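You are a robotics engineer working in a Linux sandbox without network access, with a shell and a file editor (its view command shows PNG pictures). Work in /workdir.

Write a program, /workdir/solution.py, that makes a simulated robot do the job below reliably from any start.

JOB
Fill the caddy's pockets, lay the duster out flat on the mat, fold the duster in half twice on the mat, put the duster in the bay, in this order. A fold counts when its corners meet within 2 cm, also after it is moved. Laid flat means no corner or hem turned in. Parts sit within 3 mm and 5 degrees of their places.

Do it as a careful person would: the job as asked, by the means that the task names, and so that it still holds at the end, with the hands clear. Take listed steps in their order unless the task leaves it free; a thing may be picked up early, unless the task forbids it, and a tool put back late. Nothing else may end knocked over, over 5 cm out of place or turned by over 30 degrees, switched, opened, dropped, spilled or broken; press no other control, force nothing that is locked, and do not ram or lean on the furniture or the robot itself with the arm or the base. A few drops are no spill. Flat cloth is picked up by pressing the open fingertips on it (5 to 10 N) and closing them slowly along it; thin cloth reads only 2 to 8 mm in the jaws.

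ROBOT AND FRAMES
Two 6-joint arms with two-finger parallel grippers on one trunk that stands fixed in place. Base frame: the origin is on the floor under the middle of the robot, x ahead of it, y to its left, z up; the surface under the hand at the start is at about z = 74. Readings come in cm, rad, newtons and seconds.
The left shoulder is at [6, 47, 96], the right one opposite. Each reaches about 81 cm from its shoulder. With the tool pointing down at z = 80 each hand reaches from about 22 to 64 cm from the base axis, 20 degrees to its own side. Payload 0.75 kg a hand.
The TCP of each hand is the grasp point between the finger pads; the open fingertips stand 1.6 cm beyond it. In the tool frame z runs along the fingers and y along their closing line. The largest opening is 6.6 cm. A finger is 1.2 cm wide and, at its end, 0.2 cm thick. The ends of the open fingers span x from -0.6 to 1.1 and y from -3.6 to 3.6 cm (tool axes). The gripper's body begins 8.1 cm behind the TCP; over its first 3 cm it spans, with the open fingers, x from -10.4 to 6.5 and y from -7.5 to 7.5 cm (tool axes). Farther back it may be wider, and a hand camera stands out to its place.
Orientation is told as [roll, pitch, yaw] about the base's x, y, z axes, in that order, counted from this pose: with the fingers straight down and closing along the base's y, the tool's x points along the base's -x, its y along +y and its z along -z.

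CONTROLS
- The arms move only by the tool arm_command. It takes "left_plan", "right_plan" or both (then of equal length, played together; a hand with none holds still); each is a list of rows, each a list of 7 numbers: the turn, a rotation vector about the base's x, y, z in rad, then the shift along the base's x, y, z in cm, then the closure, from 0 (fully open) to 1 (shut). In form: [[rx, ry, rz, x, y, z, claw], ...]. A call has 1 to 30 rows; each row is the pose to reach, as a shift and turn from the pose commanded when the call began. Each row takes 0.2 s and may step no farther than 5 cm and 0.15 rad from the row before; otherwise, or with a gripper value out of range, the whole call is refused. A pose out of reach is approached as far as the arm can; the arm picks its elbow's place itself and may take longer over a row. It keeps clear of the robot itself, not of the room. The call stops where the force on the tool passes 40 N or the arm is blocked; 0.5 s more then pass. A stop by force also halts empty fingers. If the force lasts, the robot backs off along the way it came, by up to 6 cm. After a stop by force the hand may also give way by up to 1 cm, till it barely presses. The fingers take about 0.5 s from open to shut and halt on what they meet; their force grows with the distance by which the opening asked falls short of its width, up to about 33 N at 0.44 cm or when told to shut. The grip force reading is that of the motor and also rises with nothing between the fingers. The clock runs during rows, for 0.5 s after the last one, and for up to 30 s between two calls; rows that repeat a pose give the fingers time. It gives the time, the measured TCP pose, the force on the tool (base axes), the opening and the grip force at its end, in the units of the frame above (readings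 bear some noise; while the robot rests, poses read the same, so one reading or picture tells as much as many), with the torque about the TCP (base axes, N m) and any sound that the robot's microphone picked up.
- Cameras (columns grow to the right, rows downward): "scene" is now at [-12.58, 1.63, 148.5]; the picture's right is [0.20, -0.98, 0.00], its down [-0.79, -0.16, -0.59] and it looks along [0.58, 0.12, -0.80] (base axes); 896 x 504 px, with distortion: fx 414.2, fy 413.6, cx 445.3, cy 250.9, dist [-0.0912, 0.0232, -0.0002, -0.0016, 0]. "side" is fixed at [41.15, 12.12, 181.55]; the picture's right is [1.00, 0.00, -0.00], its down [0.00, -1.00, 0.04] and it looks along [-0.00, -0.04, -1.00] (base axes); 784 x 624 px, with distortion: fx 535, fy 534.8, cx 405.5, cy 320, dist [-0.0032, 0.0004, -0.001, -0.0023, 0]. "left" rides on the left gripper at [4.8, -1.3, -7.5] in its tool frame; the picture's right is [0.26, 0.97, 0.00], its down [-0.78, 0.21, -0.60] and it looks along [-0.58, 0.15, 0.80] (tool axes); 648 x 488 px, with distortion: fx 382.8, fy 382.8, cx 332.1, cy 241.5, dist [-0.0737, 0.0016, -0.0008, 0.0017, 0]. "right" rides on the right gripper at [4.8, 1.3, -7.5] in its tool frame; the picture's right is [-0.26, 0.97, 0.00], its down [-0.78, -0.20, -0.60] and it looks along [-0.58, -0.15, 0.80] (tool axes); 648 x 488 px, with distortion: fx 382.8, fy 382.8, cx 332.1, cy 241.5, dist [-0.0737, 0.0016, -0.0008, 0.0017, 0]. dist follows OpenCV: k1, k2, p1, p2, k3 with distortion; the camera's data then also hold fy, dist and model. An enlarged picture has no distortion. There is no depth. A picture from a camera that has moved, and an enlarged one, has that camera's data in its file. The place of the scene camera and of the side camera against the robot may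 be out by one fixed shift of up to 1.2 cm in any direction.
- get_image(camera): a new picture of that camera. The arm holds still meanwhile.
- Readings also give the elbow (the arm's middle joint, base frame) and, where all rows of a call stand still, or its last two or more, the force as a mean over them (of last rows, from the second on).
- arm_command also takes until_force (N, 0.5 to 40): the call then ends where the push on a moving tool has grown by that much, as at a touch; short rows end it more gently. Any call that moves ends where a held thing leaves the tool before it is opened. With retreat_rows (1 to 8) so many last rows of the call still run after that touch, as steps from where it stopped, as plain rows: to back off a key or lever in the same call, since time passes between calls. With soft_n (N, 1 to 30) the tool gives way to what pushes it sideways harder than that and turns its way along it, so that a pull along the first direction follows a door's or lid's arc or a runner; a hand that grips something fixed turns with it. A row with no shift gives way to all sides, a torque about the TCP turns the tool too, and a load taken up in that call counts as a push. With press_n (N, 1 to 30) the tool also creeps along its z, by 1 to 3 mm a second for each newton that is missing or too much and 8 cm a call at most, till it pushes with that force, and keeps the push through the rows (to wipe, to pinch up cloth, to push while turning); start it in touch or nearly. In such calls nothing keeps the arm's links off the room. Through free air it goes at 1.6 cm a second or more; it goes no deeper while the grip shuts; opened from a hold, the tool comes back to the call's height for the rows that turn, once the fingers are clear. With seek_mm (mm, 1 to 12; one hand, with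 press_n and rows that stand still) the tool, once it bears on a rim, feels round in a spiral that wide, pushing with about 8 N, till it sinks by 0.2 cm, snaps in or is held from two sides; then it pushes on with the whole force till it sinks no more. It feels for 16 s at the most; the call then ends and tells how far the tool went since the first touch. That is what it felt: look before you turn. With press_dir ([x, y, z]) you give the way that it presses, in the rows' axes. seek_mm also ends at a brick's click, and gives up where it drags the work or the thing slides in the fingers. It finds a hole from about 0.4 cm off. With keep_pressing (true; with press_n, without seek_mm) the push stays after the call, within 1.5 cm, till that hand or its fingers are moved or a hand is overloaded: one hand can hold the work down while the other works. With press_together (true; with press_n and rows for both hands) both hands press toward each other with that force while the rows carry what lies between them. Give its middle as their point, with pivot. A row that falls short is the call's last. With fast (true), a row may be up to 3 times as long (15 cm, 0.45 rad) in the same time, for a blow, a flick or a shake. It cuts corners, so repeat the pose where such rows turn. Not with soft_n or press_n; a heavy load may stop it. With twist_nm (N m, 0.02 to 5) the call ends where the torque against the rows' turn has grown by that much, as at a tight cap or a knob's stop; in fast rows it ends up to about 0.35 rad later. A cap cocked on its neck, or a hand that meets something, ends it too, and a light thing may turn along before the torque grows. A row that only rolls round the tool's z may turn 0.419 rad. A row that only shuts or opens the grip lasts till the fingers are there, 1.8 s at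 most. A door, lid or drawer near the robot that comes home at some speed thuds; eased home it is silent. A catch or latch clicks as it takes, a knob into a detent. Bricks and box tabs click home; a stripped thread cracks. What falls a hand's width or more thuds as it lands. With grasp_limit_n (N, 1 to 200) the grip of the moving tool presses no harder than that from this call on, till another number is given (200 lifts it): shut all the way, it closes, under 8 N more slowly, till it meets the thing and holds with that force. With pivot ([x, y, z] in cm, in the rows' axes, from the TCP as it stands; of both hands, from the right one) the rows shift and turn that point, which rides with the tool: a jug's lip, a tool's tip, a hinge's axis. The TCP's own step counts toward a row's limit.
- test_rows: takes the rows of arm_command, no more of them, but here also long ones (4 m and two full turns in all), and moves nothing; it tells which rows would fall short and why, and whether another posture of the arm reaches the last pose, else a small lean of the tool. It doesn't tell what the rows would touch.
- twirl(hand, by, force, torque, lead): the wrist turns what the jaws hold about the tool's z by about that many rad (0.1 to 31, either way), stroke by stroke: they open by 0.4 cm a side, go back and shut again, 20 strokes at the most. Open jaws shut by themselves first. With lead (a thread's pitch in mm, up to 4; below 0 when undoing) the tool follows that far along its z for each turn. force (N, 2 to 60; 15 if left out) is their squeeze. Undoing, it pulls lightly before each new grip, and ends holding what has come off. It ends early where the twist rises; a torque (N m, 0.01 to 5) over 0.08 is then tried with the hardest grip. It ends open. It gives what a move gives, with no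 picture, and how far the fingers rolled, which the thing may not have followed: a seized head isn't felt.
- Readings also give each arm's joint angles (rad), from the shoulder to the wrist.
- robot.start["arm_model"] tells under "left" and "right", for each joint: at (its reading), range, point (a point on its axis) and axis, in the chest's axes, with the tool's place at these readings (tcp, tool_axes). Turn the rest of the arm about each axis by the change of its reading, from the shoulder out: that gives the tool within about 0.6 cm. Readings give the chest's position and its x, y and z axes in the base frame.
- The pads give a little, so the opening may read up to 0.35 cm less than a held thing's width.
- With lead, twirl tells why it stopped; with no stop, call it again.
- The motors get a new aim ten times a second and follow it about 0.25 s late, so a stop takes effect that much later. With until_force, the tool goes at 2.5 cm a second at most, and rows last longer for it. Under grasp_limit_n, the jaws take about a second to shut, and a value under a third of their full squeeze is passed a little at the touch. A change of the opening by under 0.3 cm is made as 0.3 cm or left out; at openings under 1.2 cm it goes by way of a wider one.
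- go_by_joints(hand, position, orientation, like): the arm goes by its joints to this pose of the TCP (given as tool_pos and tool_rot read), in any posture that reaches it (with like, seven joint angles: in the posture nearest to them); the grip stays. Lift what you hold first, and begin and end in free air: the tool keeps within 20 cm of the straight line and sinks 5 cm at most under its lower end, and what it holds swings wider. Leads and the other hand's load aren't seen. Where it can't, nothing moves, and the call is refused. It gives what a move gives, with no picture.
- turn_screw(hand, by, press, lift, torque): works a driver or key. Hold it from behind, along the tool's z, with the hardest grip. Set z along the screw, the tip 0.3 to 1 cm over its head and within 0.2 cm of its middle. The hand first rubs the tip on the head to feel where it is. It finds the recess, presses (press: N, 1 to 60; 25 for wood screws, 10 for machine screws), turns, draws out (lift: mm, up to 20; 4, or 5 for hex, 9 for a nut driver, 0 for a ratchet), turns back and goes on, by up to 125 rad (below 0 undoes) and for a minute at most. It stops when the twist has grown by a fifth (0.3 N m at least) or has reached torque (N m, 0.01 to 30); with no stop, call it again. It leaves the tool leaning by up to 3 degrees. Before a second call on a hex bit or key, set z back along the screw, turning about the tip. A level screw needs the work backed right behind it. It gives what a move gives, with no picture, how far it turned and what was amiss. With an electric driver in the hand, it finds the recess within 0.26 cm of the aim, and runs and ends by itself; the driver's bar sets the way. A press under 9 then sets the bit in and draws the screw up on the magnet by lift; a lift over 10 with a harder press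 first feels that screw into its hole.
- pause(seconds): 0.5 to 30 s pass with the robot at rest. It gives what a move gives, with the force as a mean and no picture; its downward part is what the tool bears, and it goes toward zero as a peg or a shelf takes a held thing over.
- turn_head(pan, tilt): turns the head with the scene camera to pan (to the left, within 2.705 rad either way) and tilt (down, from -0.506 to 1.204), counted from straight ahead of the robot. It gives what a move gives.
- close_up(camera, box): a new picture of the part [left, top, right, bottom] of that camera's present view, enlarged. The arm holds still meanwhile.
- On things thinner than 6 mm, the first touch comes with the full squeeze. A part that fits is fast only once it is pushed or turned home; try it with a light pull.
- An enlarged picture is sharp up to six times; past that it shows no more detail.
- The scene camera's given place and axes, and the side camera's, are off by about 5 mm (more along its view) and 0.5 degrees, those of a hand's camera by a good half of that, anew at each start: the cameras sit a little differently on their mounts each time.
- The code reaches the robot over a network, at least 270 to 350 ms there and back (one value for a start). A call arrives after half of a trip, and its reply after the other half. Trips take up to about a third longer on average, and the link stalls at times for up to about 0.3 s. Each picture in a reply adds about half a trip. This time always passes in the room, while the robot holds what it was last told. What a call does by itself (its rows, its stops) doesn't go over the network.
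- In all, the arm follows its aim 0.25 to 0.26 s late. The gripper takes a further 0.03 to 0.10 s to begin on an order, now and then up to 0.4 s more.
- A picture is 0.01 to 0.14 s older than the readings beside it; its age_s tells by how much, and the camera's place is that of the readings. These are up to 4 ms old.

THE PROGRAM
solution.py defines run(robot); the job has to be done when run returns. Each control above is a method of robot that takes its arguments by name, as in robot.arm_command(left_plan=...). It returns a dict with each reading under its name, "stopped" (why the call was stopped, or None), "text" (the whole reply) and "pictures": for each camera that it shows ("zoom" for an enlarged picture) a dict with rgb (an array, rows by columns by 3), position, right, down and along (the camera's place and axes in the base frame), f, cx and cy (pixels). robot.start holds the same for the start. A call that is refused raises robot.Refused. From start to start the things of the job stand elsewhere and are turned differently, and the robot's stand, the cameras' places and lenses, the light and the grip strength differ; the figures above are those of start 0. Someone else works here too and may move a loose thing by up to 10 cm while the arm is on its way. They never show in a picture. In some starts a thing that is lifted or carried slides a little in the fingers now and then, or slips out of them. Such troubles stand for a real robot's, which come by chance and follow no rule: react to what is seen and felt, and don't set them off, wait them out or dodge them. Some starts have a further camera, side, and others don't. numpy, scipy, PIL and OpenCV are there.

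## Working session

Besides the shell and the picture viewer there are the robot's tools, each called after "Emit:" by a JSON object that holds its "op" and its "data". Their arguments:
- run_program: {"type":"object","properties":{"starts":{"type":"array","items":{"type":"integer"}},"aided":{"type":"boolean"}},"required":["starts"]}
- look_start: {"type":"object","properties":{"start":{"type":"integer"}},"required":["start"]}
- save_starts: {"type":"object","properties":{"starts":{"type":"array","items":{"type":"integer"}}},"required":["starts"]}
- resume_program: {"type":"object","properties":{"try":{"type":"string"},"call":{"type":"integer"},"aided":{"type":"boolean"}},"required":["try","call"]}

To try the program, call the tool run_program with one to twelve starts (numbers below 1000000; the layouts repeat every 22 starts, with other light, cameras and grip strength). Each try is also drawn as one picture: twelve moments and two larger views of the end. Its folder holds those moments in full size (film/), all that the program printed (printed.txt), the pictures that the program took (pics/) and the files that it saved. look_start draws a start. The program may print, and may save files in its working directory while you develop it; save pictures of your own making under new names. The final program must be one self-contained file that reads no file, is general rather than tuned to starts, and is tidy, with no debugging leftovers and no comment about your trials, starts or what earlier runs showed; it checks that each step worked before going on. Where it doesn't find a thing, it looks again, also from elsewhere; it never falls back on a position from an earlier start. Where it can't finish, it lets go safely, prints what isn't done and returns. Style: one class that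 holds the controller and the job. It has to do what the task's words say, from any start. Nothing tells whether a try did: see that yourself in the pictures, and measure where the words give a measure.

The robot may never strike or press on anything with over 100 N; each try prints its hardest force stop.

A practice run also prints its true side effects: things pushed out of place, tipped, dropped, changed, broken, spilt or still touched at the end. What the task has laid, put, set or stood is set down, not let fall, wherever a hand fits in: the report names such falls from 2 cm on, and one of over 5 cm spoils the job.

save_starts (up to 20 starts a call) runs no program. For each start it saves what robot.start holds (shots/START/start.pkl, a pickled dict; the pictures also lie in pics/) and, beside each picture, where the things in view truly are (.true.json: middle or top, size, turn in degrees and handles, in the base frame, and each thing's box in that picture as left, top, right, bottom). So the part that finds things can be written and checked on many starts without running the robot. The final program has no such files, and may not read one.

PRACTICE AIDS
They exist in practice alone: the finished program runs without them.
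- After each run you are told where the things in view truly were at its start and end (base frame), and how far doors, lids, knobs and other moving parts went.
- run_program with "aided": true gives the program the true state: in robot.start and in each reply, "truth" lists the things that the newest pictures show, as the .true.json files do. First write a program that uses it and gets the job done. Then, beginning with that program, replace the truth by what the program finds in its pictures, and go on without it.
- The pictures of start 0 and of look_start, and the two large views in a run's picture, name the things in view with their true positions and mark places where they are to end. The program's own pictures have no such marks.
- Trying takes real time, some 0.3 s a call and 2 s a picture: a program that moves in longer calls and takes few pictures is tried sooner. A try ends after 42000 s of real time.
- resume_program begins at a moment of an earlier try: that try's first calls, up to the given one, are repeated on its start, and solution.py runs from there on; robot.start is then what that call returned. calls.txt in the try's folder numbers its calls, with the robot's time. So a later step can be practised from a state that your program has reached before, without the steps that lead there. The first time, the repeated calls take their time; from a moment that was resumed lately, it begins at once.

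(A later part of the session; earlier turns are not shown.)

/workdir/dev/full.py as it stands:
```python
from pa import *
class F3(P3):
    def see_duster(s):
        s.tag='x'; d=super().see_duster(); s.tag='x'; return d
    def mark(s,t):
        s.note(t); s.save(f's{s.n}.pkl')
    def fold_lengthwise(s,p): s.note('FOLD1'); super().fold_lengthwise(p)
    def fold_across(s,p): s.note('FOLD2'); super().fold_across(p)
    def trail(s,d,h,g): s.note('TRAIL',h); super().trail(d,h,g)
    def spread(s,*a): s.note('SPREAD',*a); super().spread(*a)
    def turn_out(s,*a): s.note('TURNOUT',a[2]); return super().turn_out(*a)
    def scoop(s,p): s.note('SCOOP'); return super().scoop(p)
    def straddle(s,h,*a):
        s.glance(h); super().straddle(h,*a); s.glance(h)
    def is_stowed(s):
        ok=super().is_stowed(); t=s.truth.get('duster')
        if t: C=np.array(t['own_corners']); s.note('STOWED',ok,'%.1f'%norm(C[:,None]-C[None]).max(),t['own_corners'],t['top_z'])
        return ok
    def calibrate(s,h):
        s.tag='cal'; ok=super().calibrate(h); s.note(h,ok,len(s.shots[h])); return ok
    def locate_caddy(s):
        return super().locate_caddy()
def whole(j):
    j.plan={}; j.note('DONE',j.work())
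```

```bash
cd /workdir && ls && wc -l src/*.py dev/x1.py dev/full.py && cat solution.py
```

```text
cache
dev
pics
runs
shots
solution.py
src
start0
v
   393 src/a_geom.py
   140 src/b_cloth.py
   322 src/c_parts.py
   202 src/d_ctrl.py
   295 src/e_caddy.py
   459 src/f_duster.py
    93 dev/x1.py
    24 dev/full.py
  1928 total
import sys; sys.path.insert(0,'/workdir/dev')
from x1 import *
run=guarded(X,main)
```

```bash
cd /workdir && cat src/f_duster.py
```

```text
    # ------------------------------------------------------------ handling cloth

    def tip(self, hand):
        place, axes = self.pose(hand)
        return place + tip_offset(axes)

    def is_clear(self, place, axes, gap):
        """Whether the gripper keeps off the table, the robot's deck and the back of the bench."""
        points = body(place, axes, gap)
        x, height = points[:, 0], points[:, 2] - TABLE
        base = min(norm(points[:, :2] - arm.shoulder[:2]).min() for arm in self.arms.values())
        return not (np.any(height[16:] < 0.7) or np.any((x < 18.3) & (height < 9.5)) or base < 11.8
                    or np.any((x > self.mat.centre[0] + 22 + 0.3 * height) & (height < 28)))

    def stance(self, hand, spot, yaw, lean=0.0, gap=4.5, roll=0.0):
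        """A pose with the fingertips at the spot, leaning as near to the given angle as can be."""
        for tried in sorted(np.arange(-0.5, 0.78, 0.06), key=lambda angle: abs(angle - lean)):
            pose = tip_pose(spot, turn(np.r_[roll * toward(yaw), 0]) @ tool_axes(yaw, tried))
            if (reaches(self.arms[hand], *pose) and self.is_clear(*pose, gap)
                    and clearance(body(*pose, gap), self.blocks()) > 1.0):
                return pose
        return None

    def reaching(self, hand, spot, height, yaw, lean=0.0):
        """A pose with the fingertips at the spot: tilted and turned away from the shoulder as far as needed."""
        spot = at_height(spot, height)
        out = unit((spot - self.arms[hand].shoulder)[:2])
        twist = wrap(heading(out) - yaw)
        for short in np.arange(0, 30, 1.5):
            for tilt, share in sorted(product(np.arange(0, 1.2, 0.04), (0, 0.1, 0.25)), key=lambda c: c[0] + 3 * c[1]):
                axes = turn(tilt * np.r_[-across(out), 0]) @ tool_axes(yaw + share * twist, lean)
                pose = tip_pose(spot - np.r_[short * out, 0], axes)
                if reaches(self.arms[hand], *pose) and self.is_clear(*pose, 0.0):
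                    return pose
        return self.goal(hand)

    def carry(self, paths, speed=14.0, **options):
        """Lead the fingertips through waypoints (spot, height, yaw, lean)."""
        return self.travel({hand: [self.reaching(hand, *point) for point in path] for hand, path in paths.items()},
                           speed=speed, **options)

    def lay_down(self, paths, speed=14.0):
        """Carry the fingertips down through waypoints, making up on the way for how high they really are."""
        for points in zip(*paths.values()):
            poses = {hand: self.reaching(hand, *point) for hand, point in zip(paths, points)}
            self.travel({hand: [(place + (self.goal(hand)[0] - self.pose(hand)[0]) * UP, axes)]
                         for hand, (place, axes) in poses.items()}, speed=speed)

    def correct(self, poses, deeper=0.0):
        """Add what the tools lack of these poses to their command."""
        paths = {}
        for hand, (place, axes) in poses.items():
            now, goal = self.pose(hand), self.goal(hand)
            paths[hand] = [(goal[0] + place - now[0] - deeper * UP, axes @ now[1].T @ goal[1])]
        self.travel(paths, speed=6, rest=1)

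    def come_down(self, poses, gap, clear=8.0):
        """Bring open fingers over these poses, and gently down into them."""
        paths = {}
        for hand, (place, axes) in poses.items():
            start = self.goal(hand)[0]
            paths[hand] = [(np.r_[start[:2], max(start[2], place[2] + clear)],), (place + clear * UP, axes, gap),
                           (place + 1.5 * UP,)]
        self.travel(paths, rest=1)
        self.correct(poses, -0.6)
        self.correct(poses)

    def gather(self, hands, slide=np.zeros(3), **options):
        """Shut the fingers slowly along the cloth."""
        paths = {}
        for hand in hands:
            place, gap = self.goal(hand)[0], self.gap[hand]
            steps = [gap] * (4 if options else 1) + list(np.arange(gap - 0.65, 1.6, -0.65)) + [1.3, 0.55, 0.0]
            paths[hand] = [(place + slide * (1 - step / gap), None, step) for step in steps]
        self.travel(paths, **options)

    def holds_cloth(self, hand):
        return self.opening(hand) > 0.08

    def take_up(self, hands):
        """Raise a pinch a little, and grip anew where the fingers have jammed short of full force."""
        low = {hand: self.pose(hand)[0] for hand in hands}
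        self.travel({hand: [(self.goal(hand)[0] + 2.8 * UP,)] for hand in hands}, speed=8, rest=1)
        for hand in hands:
            self.aim[hand][0][2] = self.reading(hand)[0][2] + 0.7
        for _ in range(3):
            weak = [hand for hand in hands if self.holds_cloth(hand) and self.state[hand + "_grasp_force"] < 12]
            if not weak:
                break
            self.travel({hand: [(low[hand] + 0.3 * UP,), (), (None, None, 1.3), (None, None, 0.0), self.goal(hand)]
                         for hand in weak}, rest=1)

    def pinch(self, poses, gap=4.5, inward=None):
        """Press the open fingertips on the cloth and pinch it up. True if every hand has it.

        A hand that comes up empty tries again, a little nearer to the inward point if one is given.
        """
        empty = dict(poses)
        for _ in range(3):
            self.come_down(empty, gap)
            self.gather(empty, press_n=4, press_dir=[0, 0, -1])
            self.take_up(empty)
            empty = {hand: (place if inward is None else place + np.r_[1.2 * unit(inward - place[:2]), 0], axes)
                     for hand, (place, axes) in empty.items() if not self.holds_cloth(hand)}
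            if not empty:
                break
        return all(map(self.holds_cloth, poses))

    def straddle(self, hand, pose, gap):
        """Shut the fingers on what stands up between them, without pressing on the cloth below."""
        self.come_down({hand: pose}, gap, 5.0)
        self.gather([hand])
        self.take_up([hand])

    def smooth_out(self, hands, sweep):
        """Set a pinch down and open the fingers along the cloth, so that it lies flat again."""
        self.correct({hand: (self.pose(hand)[0] + (TABLE + 0.15 - self.tip(hand)[2]) * UP, self.pose(hand)[1])
                      for hand in hands}, 0.3)
        self.travel({hand: [(self.goal(hand)[0] + np.r_[sweep, 0], None, 4.5)] for hand in hands}, rows=4, rest=1)
        self.park(*hands)

    def let_go(self, hands, sweep=np.zeros(2)):
        """Open the fingers and draw them out of the cloth."""
        paths = {}
        for hand in hands:
            place = self.goal(hand)[0]
            paths[hand] = [(None, None, 2.2), (place + np.r_[sweep, 0.5], None, 3.2), (place + np.r_[1.3 * sweep, 7],)]
        self.travel(paths, speed=8)
        self.park(*hands)

    # ------------------------------------------------------------ opening the duster

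    def see_duster(self):
        """The duster's outline from an enlarged picture, looking round for it if need be."""
        bench, region = square(self.mat.centre, [25, 62]), square(self.work_centre(False), [25, 30])
        for _ in range(3):
            duster = find_duster(self.scene(at_height(region, 0.0)), bench)
            if duster and duster.whole:
                return duster
            duster = find_duster(self.scene(), bench)
            if duster:
                region = square(duster.centre, 27)
        return duster

    def work_centre(self, on_mat=True):
        """The place for the open duster that both arms reach best: wholly on the mat, or anywhere near it."""
        room = np.full(2, MAT_HALF - CLOTH / 2 - 1.5) if on_mat else np.array([5.5, 14.0])
        return np.clip([43.5, 0.0], self.mat.centre - room, self.mat.centre + room)

    def pinch_near(self, hand, duster, tip, yaw, lean, within):
        """The best pinch at an outline's tip with both fingertips well on the cloth, and its cost."""
        offsets = np.mgrid[-7:7.1:0.35, -7:7.1:0.35].reshape(2, -1).T
        middles = tip.spot + offsets[depth_in(duster.outline, tip.spot + offsets) > 1.2]
        parallax = np.clip(4 * tip.rough - 0.6, 0, 1.5) * unit(tip.spot - duster.view.place[:2])
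        options = []
        for change in np.linspace(-within, within, 13):
            ends = square([0, 0], [1.05, 2.25], yaw + change)
            depth = depth_in(duster.outline, middles + np.vstack([ends, ends + parallax])[:, None]).min(0)
            costs = norm(middles - tip.spot) + 6 * np.maximum(0.7 - depth, 0)
            if len(costs):
                options.append((costs.min() + 1.2 * abs(change), middles[costs.argmin()], yaw + change))
        for cost, middle, facing in sorted(options, key=lambda option: option[0]):
            pose = self.stance(hand, at_height(middle, 0.3), facing, lean)
            if pose:
                return Bag(pose=pose, cost=cost, yaw=facing)
        return None

    def pinch_pair(self, duster, tips):
        """Pinches for both hands at two tips of the outline, facing one another, or None."""
        line = np.pi / 2 + wrap(heading(tips[LEFT].spot - tips[RIGHT].spot) - np.pi / 2)
        if abs(line - np.pi / 2) > 1.9:
            return None
        for lean in (0.3, 0.7):
            grips = {hand: self.pinch_near(hand, duster, tips[hand], line - np.pi * (hand == LEFT), lean, 1.5)
                     for hand in SIDE}
            if not all(grips.values()):
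                return None
            if cdist(*(body(*grip.pose, 4.5) for grip in grips.values())).min() > 3:
                return grips
        return None

    def best_pair(self, duster, tips, whim):
        """The best two-handed pass that the arms can make, or None. With some whim it isn't always the same."""
        pairs = [(pair_merit(duster, a, b) + whim * self.dice.random(), a, b)
                 for a, b in permutations(tips, 2) if norm(a.spot - b.spot) > 14]
        best = None
        for merit, a, b in sorted(pairs, key=lambda pair: -pair[0])[:24]:
            grips = self.pinch_pair(duster, {LEFT: a, RIGHT: b}) if best is None or merit > best.merit else None
            if grips:
                merit -= 0.02 * sum(max(grip.cost - 3.5, 0) for grip in grips.values())
                if best is None or merit > best.merit:
                    best = Bag(merit=merit, grips=grips, way=np.sign((duster.centre - a.spot) @ across(a.spot - b.spot)))
        return best

    def best_single(self, duster, tips):
        """The tip that is most likely a corner, as a hand and its pinch."""
        for tip in sorted(tips, key=lambda tip: -tip.odds - 0.02 * norm(tip.spot - duster.centre)):
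            for hand in SIDE:
                grip = self.pinch_near(hand, duster, tip, heading(tip.spot - self.arms[hand].shoulder[:2]), 0.0, 1.5)
                if grip:
                    return hand, grip
        return None

    def apart(self, lines):
        """Waypoints for both hands at the ends of level lines (centre, width, height, and heading if not along y)."""
        paths = {hand: [] for hand in SIDE}
        for (centre, width, height, *line), hand in product(lines, SIDE):
            line, lean = line[0] if line else np.pi / 2, float(np.interp(width, [12, 22], [0.75, 0.3]))
            paths[hand].append((centre + SIDE[hand] * width / 2 * toward(line), height, line - np.pi * (hand == LEFT), lean))
        return paths

    def hand_span(self):
        return float(norm(self.tip(LEFT) - self.tip(RIGHT)))

    def hang_between(self, centre, width, height, **options):
        """Lift what both hands hold, and swing it square to the robot."""
        left, right = self.tip(LEFT)[:2], self.tip(RIGHT)[:2]
        start, twist = (left + right) / 2, wrap(heading(left - right) - np.pi / 2)
        self.carry(self.apart([(start + part ** 2 * (centre - start), width, part * height,
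                                np.pi / 2 + twist * (1 - part ** 2)) for part in np.linspace(0.25, 1, 4)]), **options)

    def pull_taut(self, centre, width, height):
        """Draw the hands apart till the cloth holds them back."""
        while width < 42 and width - self.hand_span() < 1.7 and all(map(self.holds_cloth, SIDE)):
            width += 2.0
            self.carry(self.apart([(centre, width, height)]), rest=1)
        return self.hand_span() + 0.8

    def spread(self, way, on_mat):
        """Hang the duster between both hands and lay it down, moving this way along x."""
        centre, width, way = self.work_centre(False), self.hand_span() + 0.8, np.array([way, 0])
        self.hang_between(centre - 8 * way, width, 30.0)
        width = self.pull_taut(centre - 8 * way, width, 30.0)
        end, top = self.work_centre(on_mat) + (CLOTH / 2 - 4.8) * way, 27.0 if on_mat else 29.0
        end[1] = max(end[1], self.mat.centre[1] - 27 + width / 2)
        self.carry(self.apart([(end - (top + 3) * way, width, top)]), rest=3)
        self.lay_down(self.apart([(end - back * way, width, height) for back, height in ((16, 14), (4, 3.2), (0, 1.0))]))
        self.smooth_out(SIDE, 2.6 * way)
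        self.laid = [end + [0, side * width / 2] for side in (1, -1)]

    def trail(self, duster, hand, grip):
        """Hang the duster from one pinch, so that it untwists, and trail it across the bench."""
        if not self.pinch({hand: grip.pose}, inward=duster.centre):
            self.park(hand)
            return
        start, end = self.work_centre(False) + {LEFT: [[1, -16], [-6, 22]], RIGHT: [[11, 14], [-10, -12]]}[hand]
        yaw = heading(start - self.arms[hand].shoulder[:2])
        self.carry({hand: [(self.tip(hand), 15.0, grip.yaw), ((self.tip(hand)[:2] + start) / 2, 36.0, yaw),
                           (start, 36.0, yaw)]}, speed=16)
        self.lay_down({hand: [(start + part * (end - start), height, yaw)
                              for part, height in ((0.5, 19.0), (0.9, 4.5), (1.0, 1.5))]})
        self.smooth_out([hand], 1.5 * unit(end - start))
        self.laid = [end, end]

    def turn_out(self, duster, shape, corner):
        """Grip a corner that stands up by its faces and turn the duster over, which bends it straight."""
        out = toward(shape.yaw + (corner + 0.5) * np.pi / 2)
        spot = square(shape.centre, shape.size / 2, shape.yaw)[corner] - 2.3 * out
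        hems = [(hand, other, Bag(spot=shape.corners[(corner + step) % 4], rough=0.0))
                for hand, other in permutations(SIDE) for step in (1, -1)]
        for hand, other, mate in sorted(hems, key=lambda hem: SIDE[hem[0]] * (hem[2].spot - spot)[1])[:3]:
            facing = heading(mate.spot - spot)
            pose = self.stance(hand, at_height(spot, 0.75), facing + wrap(heading(across(out)) - facing, np.pi), 0.3, 5.5)
            grip = self.pinch_near(other, duster, mate, facing + np.pi, 0.3, 0.5)
            if pose and grip:
                self.straddle(hand, pose, 5.5)
                self.pinch({other: grip.pose}, inward=duster.centre)
                self.spread(np.sign(SIDE[hand] * (shape.centre - spot) @ across(mate.spot - spot)), False)
                return True
        return False

    def open_further(self, duster, shape, stuck):
        """One pass toward a flat duster: between both hands if they can take it, else from one."""
        corner, tips = turned_in(shape), outline_tips(duster, self.laid)
        self.handled["turned in"] += corner is not None
        if corner is not None and self.handled["turned in"] % 3 != 1 and self.turn_out(duster, shape, corner):
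            return
        afresh = self.laid is None or (stuck % 4 == 3 and duster.area < 0.7 * CLOTH ** 2)
        plan = None if afresh else self.best_pair(duster, tips, 0.1 * min(stuck, 3))
        single = None if plan else self.best_single(duster, tips)
        if single:
            self.trail(duster, *single)
        elif plan and not self.pinch({hand: grip.pose for hand, grip in plan.grips.items()}, inward=duster.centre):
            self.smooth_out(SIDE, [0, 0])
        elif plan:
            self.spread(plan.way if corner is None else -plan.way, corner is None and duster.area > 0.8 * CLOTH ** 2)

    def lay_flat(self):
        """Open the duster pass by pass till it lies flat on the mat. The pinches for its first fold, or None."""
        largest, stuck = 0.0, 0
        while self.handled["passes"] < MOST_PASSES:
            self.handled["passes"] += 1
            duster = self.see_duster()
            if duster is None:
                return None
            shape = fit_rectangle(duster.outline)
            poses = self.first_fold_pinches(shape)
            if poses:
                return poses
            largest, stuck = (duster.area, 0) if duster.area > largest + 20 else (largest, stuck + 1)
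            self.open_further(duster, shape, stuck)
        return None

    # ------------------------------------------------------------ folding

    def is_on_mat(self, shape):
        return bool(np.abs((shape.corners - self.mat.centre) @ about_z(self.mat.yaw)[:2, :2]).max() < MAT_HALF + 0.3)

    def first_fold_pinches(self, shape):
        """Pinches at both ends of the flat duster's middle line, or None if it doesn't lie right."""
        if not (has_shape(shape, CLOTH, CLOTH, 1.0) and self.is_on_mat(shape) and abs(shape.yaw) < 0.35):
            return None
        far_left, near_left, near_right, far_right = shape.corners
        ends = {}
        for hand, far, near in ((LEFT, far_left, near_left), (RIGHT, far_right, near_right)):
            slack = np.clip(CLOTH - 0.2 - norm(far - near), 0, 1) * np.sign(self.laid[0][0] - shape.centre[0])
            ends[hand] = (far + near) / 2 + (0.2 + slack / 2) * unit(far - near)
        line = heading(ends[LEFT] - ends[RIGHT])
        poses = {hand: self.stance(hand, at_height(ends[hand] - 2.2 * SIDE[hand] * toward(line), 0.3),
                                   line - np.pi * (hand == LEFT), 0.3) for hand in SIDE}
        return poses if all(poses.values()) else None

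    def fold_lengthwise(self, poses):
        """Hang the duster from its middle line and lay it down with the crease toward the robot."""
        if not self.pinch(poses):
            self.smooth_out(SIDE, [0, 0])
            return
        width = self.hand_span() + 0.8
        end = np.array([np.clip(42, *(self.mat.centre[0] + np.array([-8, 8]))) - 6.0, self.work_centre()[1]])
        self.hang_between(end + [16, 0], width, 15.5, speed=10, rest=3)
        self.lay_down(self.apart([(end + [back, 0], width, height) for back, height in ((12, 12), (2, 3), (0, 1))]), 10)
        self.let_go(SIDE, np.array([-3.0, 0]))
        self.laid = [end + [0, side * width / 2] for side in (1, -1)]

    def fold_across(self, shape):
        """Fold the strip in half toward the caddy.

        A pinch takes only the upper layer, except at the crease. So a ridge is raised there first;
        it runs across both layers, and the fingers then close on it at the strip's middle.
        """
        hand = LEFT if shape.centre[1] > 5 else RIGHT
        out = toward(shape.yaw)
        middle = shape.centre + 0.4 * across(out)
        crease = self.stance(hand, at_height(middle - (shape.size[0] / 2 - 1.7) * out, 0.3), shape.yaw, gap=6.5)
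        ridge = self.stance(hand, at_height(middle, 0.45), shape.yaw)
        if not (crease and ridge and self.pinch({hand: crease}, 6.5)):
            self.park(hand)
            return
        self.travel({hand: [(crease[0] + 4 * UP,), (crease[0] + 0.3 * UP,), (None, None, 2.0), (crease[0] + 6 * UP,)]}, speed=7)
        self.straddle(hand, ridge, 4.5)
        if self.opening(hand) < 0.34:
            self.smooth_out([hand], [0, 0])
            return
        end = np.array([middle[0], self.work_centre()[1] - 12])
        self.carry({hand: [(middle, 11.0, shape.yaw), (end + [0, 15], 15.5, 0.0)]}, speed=10, rest=3)
        self.lay_down({hand: [(end + [0, back], height, 0.0) for back, height in ((11, 12), (2, 3.5), (0, 1.2))]}, 10)
        self.let_go([hand], np.array([0, -3.0]))
        self.laid = [end + [side * CLOTH / 4, 0] for side in (1, -1)]

    def see_shape(self):
        duster = self.see_duster()
        return duster and fit_rectangle(duster.outline)

    def fold_twice(self):
        """Lay the duster flat and fold it, beginning anew where a fold goes wrong. The packet's shape, or None."""
        for poses in iter(self.lay_flat, None):
            self.fold_lengthwise(poses)
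            shape = self.see_shape()
            for _ in range(3):
                if not (shape and is_strip(shape) and self.is_on_mat(shape)):
                    break
                self.fold_across(shape)
                shape = self.see_shape()
                if shape and is_packet(shape) and self.is_on_mat(shape):
                    return shape
        return None

    # ------------------------------------------------------------ stowing

    def bay_centre(self):
        return placed(self.caddy, [BAY_MIDDLE, 0, 0])[:2]

    def scoop(self, shape):
        """Grip all layers of the packet at its last crease: one finger slides under it as the two close."""
        inward = across(toward(shape.yaw))
        spot = shape.centre - (shape.size[1] / 2 - 1.45) * inward - 0.4 * toward(shape.yaw)
        pose = self.stance(RIGHT, at_height(spot, 0.25), shape.yaw, roll=0.11)
        if pose is None:
            return False
        self.come_down({RIGHT: pose}, 4.5)
        self.correct({RIGHT: pose}, 0.5)
        self.gather([RIGHT], np.r_[2.25 * inward, 0])
        self.take_up([RIGHT])
        if self.opening(RIGHT) < 0.34:
            self.smooth_out([RIGHT], [0, 0])
            return False
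        return True

    def lay_in_bay(self, shape):
        """Lead the packet low over the bench, so that its layers keep together, and into the bay."""
        bay, yaw, start = self.bay_centre(), heading(self.caddy[1][:, 0]), self.tip(RIGHT)[:2]
        left = across(toward(yaw))
        self.carry({RIGHT: [(start + [0.2 * (bay[0] - start[0]), -3], 4.0, shape.yaw),
                            ([bay[0], max(start[1] - 12, bay[1] + 20)], 6.0, yaw),
                            (bay + 16 * left, 7.0, yaw), (bay + 5 * left, 7.0, yaw)]}, speed=10)
        self.lay_down({RIGHT: [(bay - 2 * left, 5.0, yaw), (bay - 5.5 * left, 2.0, yaw)]}, 8)
        self.let_go([RIGHT], -left)

    def is_stowed(self):
        """Whether the hand's camera shows the folded duster lying within the bay."""
        bay, yaw = self.bay_centre(), heading(self.caddy[1][:, 0])
        self.move(RIGHT, *self.viewpoint(RIGHT, bay), FULL_GAP, speed=22, rest=3)
        duster = find_duster(self.glance(RIGHT), square(bay + toward(yaw), BAY_HALF + 2, yaw), FLOOR + 0.8)
        self.park(RIGHT)
        if duster is None:
            return False
        shape = fit_rectangle(duster.outline)
        over = (np.abs((duster.outline - bay) @ about_z(yaw)[:2, :2]) - BAY_HALF).max()
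        self.note(f"BAY {shape.centre - bay} {shape.size} {shape.blunt} {shape.stray:.2f} over {over:.2f}")
        return over < 0.5 and has_shape(shape, CLOTH / 2, CLOTH / 2, 2.0)

    def stow(self, shape):
        """Put the packet in the bay, taking it up again while it stays folded. True once it lies there."""
        for _ in range(4):
            if self.locate_caddy() and self.scoop(shape):
                self.lay_in_bay(shape)
                if self.is_stowed():
                    return True
            shape = self.see_shape()
            if not (shape and is_packet(shape)):
                break
        return False

    # ------------------------------------------------------------ the whole job

    def prepare(self):
        """Level the scene camera and calibrate both arms on the mat."""
        self.park(LEFT, RIGHT)
        if not self.find_table():
            return False
        for hand in (RIGHT, LEFT):
            calibrated = self.calibrate(hand)
            self.park(hand)
            if not calibrated:
                return False
        return True

    def work(self):
        """Do the steps in their order, and tell what is left undone."""
        if not self.prepare():
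            return ["all of the job: the mat wasn't seen well enough"]
        undone_steps = [] if self.fill_caddy() else ["filling the caddy's pockets"]
        if self.caddy is None:
            return ["all of the job: the caddy wasn't found"]
        for packet in iter(self.fold_twice, None):
            if self.stow(packet):
                return undone_steps
        return undone_steps + ["laying the duster flat, folding it and putting it in the bay"]
```

```bash
cd /workdir && cat src/b_cloth.py && cat src/d_ctrl.py
```

```text
# ---------------------------------------------------------------- the duster

CLOTH = 29.3
MOST_PASSES = 14
OUTLINE_STEP = 0.25
CORNER_WEIGHTS = [4.0, 0.8, -0.9, -3.0, -2.0, 1.9, -3.2]


def yellowness(view):
    red, green, blue = np.moveaxis(colours(view).smooth, -1, 0)
    return (np.minimum(red, green) - blue - 1.5 * np.maximum(0.68 * red - green, 0)) / (red + green + blue + 25)


def find_duster(view, region, height=0.2):
    """The largest yellow patch within these corners, as an even, counter-clockwise outline at this height."""
    score = yellowness(view)
    inside = np.zeros(score.shape, np.uint8)
    rim = np.linspace(region, np.roll(region, -1, 0), 12, axis=1).reshape(-1, 2)
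    cv2.fillPoly(inside, [project(view, at_height(rim, 1.0)).astype(np.int32)], 1)
    labels, count = ndimage.label((score > 0.095) & (inside > 0))
    if not count:
        return None
    patch = labels == np.bincount(labels[labels > 0]).argmax()
    mask = ndimage.binary_dilation(patch, iterations=4) & (score > 0.45 * np.median(score[patch]))
    pixels = max(cv2.findContours(mask.astype(np.uint8), cv2.RETR_EXTERNAL, cv2.CHAIN_APPROX_NONE)[0], key=len)[:, 0]
    spots = ndimage.gaussian_filter1d(on_level(view, pixels, height)[:, :2], 1.5, axis=0, mode="wrap")
    area = cv2.contourArea(spots.astype(np.float32), True)
    if abs(area) < 60:
        return None
    spots = np.vstack([spots, spots[:1]])[::int(np.sign(area))]
    run = np.r_[0, np.cumsum(norm(np.diff(spots, axis=0)))]
    outline = np.stack([np.interp(np.arange(0, run[-1], OUTLINE_STEP), run, row) for row in spots.T], -1)
    moments = cv2.moments(outline.astype(np.float32))
    return Bag(outline=outline, area=abs(area), view=view, whole=bool(in_picture(view, pixels).all()),
               centre=np.array([moments["m10"], moments["m01"]]) / moments["m00"])


def depth_in(outline, points):
    """How far plane points lie inside an outline; below zero outside."""
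    flat = np.reshape(points, (-1, 2))
    distances = cdist(flat, outline)
    nearest = distances.argmin(1)
    inward = across(np.roll(outline, -2, 0) - np.roll(outline, 2, 0))[nearest]
    return (distances.min(1) * np.sign(np.sum((flat - outline[nearest]) * inward, -1))).reshape(np.shape(points)[:-1])


def bends(outline, reach):
    """How far the outline turns left at each point, between chords of this length."""
    steps = int(round(reach / OUTLINE_STEP))
    before, after = outline - np.roll(outline, steps, 0), np.roll(outline, -steps, 0) - outline
    return np.arctan2(np.sum(across(before) * after, -1), np.sum(before * after, -1))


def bulge(outline, first, last):
    """How far the outline strays from its chord between two of its points."""
    run = np.roll(outline, -first, 0)[:(last - first) % len(outline) + 1]
    return float(np.abs((run - run[0]) @ across(unit(run[-1] - run[0]))).max())


def cloth_near(duster, spot, radius, step):
    """Pixels of the cloth round a spot, clear of its outline."""
    offsets = np.mgrid[-radius:radius:step, -radius:radius:step].reshape(2, -1).T
    points = spot + offsets[norm(offsets) < radius]
    depth = depth_in(duster.outline, points)
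    return project(duster.view, at_height(points[depth >= min(0.35, depth.max())], 0.2))


def outline_tips(duster, laid):
    """The points of the outline, each with the odds that it is one of the duster's own corners.

    A corner is crisp and evenly lit, and lies far from where the duster was last held. The end of
    a fold is blunt, has a grey sheen, or has an inner edge running into it.
    """
    outline, smooth = duster.outline, colours(duster.view).smooth
    light = cv2.GaussianBlur(np.log(smooth[..., 0] + smooth[..., 1] + 10), (0, 0), 0.6)
    slope, yellow = np.hypot(*np.gradient(light)), yellowness(duster.view)
    whole = cloth_near(duster, duster.centre, 20, 0.7)
    plain_slope, plain_yellow = (np.median(sample(image, whole, 0)) for image in (slope, yellow))
    trailing = np.zeros(len(outline)) if laid is None else cdist(outline, np.linspace(*laid, 30)).min(1)
    fine, middle = bends(outline, 0.5), bends(outline, 2.0)
    sharp = bends(outline, 0.75) + middle
    tips = []
    for index in np.nonzero((sharp == ndimage.maximum_filter1d(sharp, 19, mode="wrap")) & (middle > 0.5))[0]:
        close, wide = (cloth_near(duster, outline[index], radius, 0.2) for radius in (2.0, 4.0))
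        rough = np.ptp(np.percentile(sample(light, wide, 0), [3, 97]))
        signs = [min(fine[index], 1.3), min(middle[index], 1.6),
                 np.log(np.percentile(sample(slope, close, 0), 97) / plain_slope + 0.01),
                 1 - np.percentile(sample(yellow, close, 0), 5) / plain_yellow, rough,
                 trailing[index] / max(trailing.max(), 1), 1]
        tips.append(Bag(index=int(index), spot=outline[index], rough=rough, signs=signs,
                        odds=float(1 / (1 + np.exp(-np.dot(CORNER_WEIGHTS, signs))))))
    return tips


def pair_merit(duster, a, b):
    """What a pass from two tips is worth: most when they are the ends of one hem."""
    length = norm(a.spot - b.spot)
    strays = min(bulge(duster.outline, a.index, b.index), bulge(duster.outline, b.index, a.index))
    hem = np.exp(-(strays / 2.0) ** 2) * min(length / 27, 1) ** 2 * (length < CLOTH + 2)
    both, neither = a.odds * b.odds, (1 - a.odds) * (1 - b.odds)
    return (both * (0.85 + 0.15 * hem if length < CLOTH + 2 else 0.55)
            + (1 - both - neither) * (0.3 + 0.4 * hem) + neither * 0.15)


def fit_rectangle(outline):
    """The rectangle that follows most of an outline, and how far the outline strays from it."""
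    centre, size, angle = cv2.minAreaRect(outline.astype(np.float32))
    yaw = wrap(np.radians(angle), np.pi / 2)
    size = size if abs(wrap(np.radians(angle), np.pi)) <= np.pi / 4 else size[::-1]

    def outside(a):
        return (np.abs((outline - a[:2]) @ about_z(a[4])[:2, :2]) - a[2:4]).max(1)

    a = least_squares(outside, np.r_[centre, np.array(size) / 2, yaw], loss="soft_l1", f_scale=0.15).x
    ideal = square(a[:2], a[2:4], a[4])
    corners = np.array([outline[(outline @ toward(a[4] + (k + 0.5) * np.pi / 2)).argmax()] for k in range(4)])
    return Bag(centre=a[:2], size=2 * a[2:4], yaw=a[4], corners=corners, blunt=norm(corners - ideal),
               stray=float(np.abs(outside(a)).max()))


def has_shape(shape, depth, width, within):
    """Whether a fitted rectangle is a whole one of about this size along x and along y."""
    return bool(np.abs(shape.size - [depth, width]).max() < within and shape.stray < within
                and shape.blunt.max() < 1.3 * within)


def is_strip(shape):
    return has_shape(shape, CLOTH / 2, CLOTH, 1.5)


def is_packet(shape):
    return has_shape(shape, CLOTH / 2 + 0.5, CLOTH / 2, 2.0)


def turned_in(shape):
    """Which corner of an otherwise flat duster has its tip turned in, or None."""
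    flat = np.abs(shape.size - CLOTH).max() < 1.3 and shape.stray < 2.6
    return int(shape.blunt.argmax()) if flat and 1.5 < shape.blunt.max() < 3.3 else None


# ---------------------------------------------------------------- the job

class CaddyJob:
    """The controller of the two arms and the cameras, and the job that they do."""

    def __init__(self, robot):
        self.robot = robot
        self.state = robot.start
        chest = np.array(self.state["chest position"], float)
        self.arms = {hand: arm_shape(self.state["arm_model"][hand], chest, SIDE[hand]) for hand in SIDE}
        self.aim = {hand: self.reading(hand) for hand in SIDE}
        self.gap = {hand: self.state[hand + "_opening"] for hand in SIDE}
        self.frame = {name: view_of(picture) for name, picture in self.state["pictures"].items()}
        self.scene_fix = (np.eye(3), np.zeros(3))
        self.shots = {hand: [] for hand in SIDE}
        self.mat = None
        self.caddy = None
        self.found = {}
        self.doubted = set()
        self.handled = Counter()
        self.laid = None
        self.dice = np.random.default_rng(0)

    # ------------------------------------------------------------ moving

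    def call(self, control, **arguments):
        reply = getattr(self.robot, control)(**arguments)
        if "left_tool_pos" in reply:
            self.state = reply
        return reply

    def note(self, text):
        print(text)

    def reading(self, hand):
        return (np.array(self.state[hand + "_tool_pos"], float),
                Rotation.from_euler("xyz", self.state[hand + "_tool_rot"]).as_matrix() @ DOWNWARD)

    def pose(self, hand):
        """Where the tool really is."""
        return true_pose(self.arms[hand], *self.reading(hand))

    def goal(self, hand):
        """Where the tool is told to be; it trails this by friction and load."""
        return true_pose(self.arms[hand], *self.aim[hand])

    def opening(self, hand):
        return self.state[hand + "_opening"]

    def travel(self, paths, speed=18.0, rows=1, rest=0, **options):
        """Lead hands through waypoints (place, axes, gap); None keeps a value. True unless stopped."""
        route = [{hand: (*self.goal(hand), self.gap[hand]) for hand in paths}]
        for points in zip(*paths.values()):
            ends = {hand: [old if new is None else new for old, new in zip(route[-1][hand], (*point, None, None, None))]
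                    for hand, point in zip(paths, points)}
            route += rows_between(self.arms, route[-1], ends, speed * ROW_TIME, 0.13, rows)
        plan, last = [], {hand: (*self.aim[hand], self.gap[hand]) for hand in paths}
        for row in route[1:]:
            ends = {hand: (*motor_pose(self.arms[hand], place, axes), gap) for hand, (place, axes, gap) in row.items()}
            plan += rows_between(self.arms, last, ends, 4.9, 0.146, 1)
            last = ends
        plan += plan[-1:] * rest
        return all(self.play(plan[first:first + 30], options) for first in range(0, len(plan), 30))

    def play(self, rows, options):
        plans = {hand + "_plan": [] for hand in rows[0]}
        for row in rows:
            for hand, (place, axes, gap) in row.items():
                change = np.r_[turn_of(axes @ self.aim[hand][1].T), place - self.aim[hand][0]]
                plans[hand + "_plan"].append([*change.tolist(), float(np.clip(1 - gap / FULL_GAP, 0, 1))])
        reply = self.call("arm_command", **plans, **options)
        stopped = reply["stopped"] or "out of reach" in reply["text"]
        if stopped:
            self.call("pause", seconds=0.5)
        for hand, (place, axes, gap) in rows[-1].items():
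            self.aim[hand] = self.reading(hand) if stopped else (place, axes)
            self.gap[hand] = gap
        return not stopped

    def move(self, hand, place=None, axes=None, gap=None, **options):
        return self.travel({hand: [(place, axes, gap)]}, **options)

    def shift(self, hand, offset, **options):
        return self.move(hand, self.goal(hand)[0] + offset, **options)

    def making_up(self, hand, pose):
        """The command for a pose, with what the tool now lacks of its command added."""
        now, goal = self.pose(hand), self.goal(hand)
        return goal[0] + pose[0] - now[0], pose[1] @ now[1].T @ goal[1]

    def steer(self, hand, pose, **options):
        return self.move(hand, *self.making_up(hand, pose), rest=1, **options)

    def park(self, *hands):
        """Take hands up and out of the scene camera's view of the table."""
        paths = {}
        for hand in hands:
            place, axes = self.goal(hand)
            home = self.arms[hand].shoulder + [24.0, 6.0 * SIDE[hand], 6.0]
            above = np.r_[place[:2], max(place[2], TABLE + 15)]
            paths[hand] = [(above, axes), (), (home, tool_axes(0.0), FULL_GAP)]
        self.travel(paths, speed=22, rest=1)
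        for hand in hands:
            if norm(self.reading(hand)[0] - self.aim[hand][0]) > 1.2:
                self.call("pause", seconds=0.5)
                self.aim[hand] = self.reading(hand)

    # ------------------------------------------------------------ looking

    def grab(self, camera, box=None):
        if box is None:
            self.frame[camera] = view_of(self.call("get_image", camera=camera)["pictures"][camera])
            return self.frame[camera]
        return view_of(self.call("close_up", camera=camera, box=box)["pictures"]["zoom"])

    def levelled(self, view):
        rotation, shift = self.scene_fix
        return posed(view, view.place + shift, rotation @ view.axes)

    def scene(self, points=None):
        """A picture of the scene camera: all of its view, or enlarged round these points."""
        if points is None:
            return self.levelled(self.grab("scene"))
        whole = self.levelled(self.frame["scene"])
        pixels = project(whole, points).reshape(-1, 2)
        size = np.array(whole.rgb.shape[1::-1])
        low = np.clip(pixels.min(0), 0, size - 40)
        high = np.clip(pixels.max(0), low + 39, size)
        return self.levelled(self.grab("scene", [int(value) for value in np.r_[low, high]]))

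    def shoot(self, hand):
        return Bag(view=self.grab(hand), reading=self.reading(hand))

    def glance(self, hand):
        return hand_view(self.arms[hand], self.shoot(hand))

    # ------------------------------------------------------------ calibrating

    def find_table(self):
        """Face the mat and level the scene camera on it."""
        for pan, tilt in ((-0.1, 0.9), (0.4, 0.8), (-0.6, 0.8), (0.0, 0.6)):
            self.call("turn_head", pan=pan, tilt=tilt)
            self.call("pause", seconds=0.5)
            self.mat = find_mat(self.scene())
            if self.mat is None:
                continue
            view = self.scene(at_height(square(self.mat.centre, 22), 0.0))
            found = align_to_mat(view, self.mat, at_height(self.mat.centre, 0.0), True)
            if found:
                self.scene_fix = (found[0].axes @ view.axes.T, found[0].place - view.place)
                return True
        return False

    def mat_viewpoints(self, hand, count):
        """Poses, as unlike one another as can be, from which the hand's camera sees the mat."""
        arm, rng, poses = self.arms[hand], np.random.default_rng(0), []
        for _ in range(4000):
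            place = at_height(self.mat.centre + rng.uniform([-22, -40], [12, 40]), rng.uniform(17, 27))
            axes = tool_axes(heading(place - arm.shoulder) + rng.uniform(-1.3, 1.3), rng.uniform(-0.3, 0.7))
            sight = axes @ [-0.45, 0, 0.89]
            spot = place[:2] - sight[:2] * (place[2] - TABLE + 3) / sight[2]
            if (np.abs(spot - self.mat.centre).max() < 14 and place[0] > 27 and place[1] * SIDE[hand] > -14
                    and reaches(arm, place, axes, 1.5)):
                poses.append((place, axes))
        angles = np.array([inverse(arm, *pose) for pose in poses]) * [2, 1, 1, 1, 1, 0.6]
        chosen = [int(norm(angles - np.median(angles, 0)).argmin())]
        while len(chosen) < count:
            chosen.append(int(norm(angles[:, None] - angles[chosen]).min(1).argmax()))
        order = chosen[:1]
        while len(order) < count:
            order.append(min(set(chosen) - set(order), key=lambda k: norm(angles[k] - angles[order[-1]])))
        return [poses[k] for k in order]

    def refit_arm(self, hand):
        """Find the joint offsets, base shift and camera mount that explain all pictures of the mat."""
        arm, shots = self.arms[hand], self.shots[hand]
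        doubt = np.repeat([0.04, 0.04, 0.9, 0.3, 0.006], 3)

        def residuals(errors):
            parts = [errors / doubt]
            for shot in shots:
                view = hand_view(arm, shot, errors)
                parts += [turn_of(view.axes @ shot.true.axes.T) / 0.0015, (view.place - shot.true.place) / 0.06]
            return np.concatenate(parts)

        fit = least_squares(residuals, arm.errors, loss="soft_l1", f_scale=2.0, x_scale=doubt)
        arm.errors = fit.x
        return float(np.median(np.abs(fit.fun[15:])))

    def calibrate(self, hand):
        arm = self.arms[hand]
        for place, axes in self.mat_viewpoints(hand, 8):
            self.move(hand, place, axes, FULL_GAP, speed=22, rest=3)
            shot = self.shoot(hand)
            found = align_to_mat(hand_view(arm, shot), self.mat, self.pose(hand)[0], len(self.shots[hand]) < 3)
            if found:
                shot.true = found[0]
                self.shots[hand].append(shot)
                spread = self.refit_arm(hand)
        return len(self.shots[hand]) >= 5 and spread < 1.5
```

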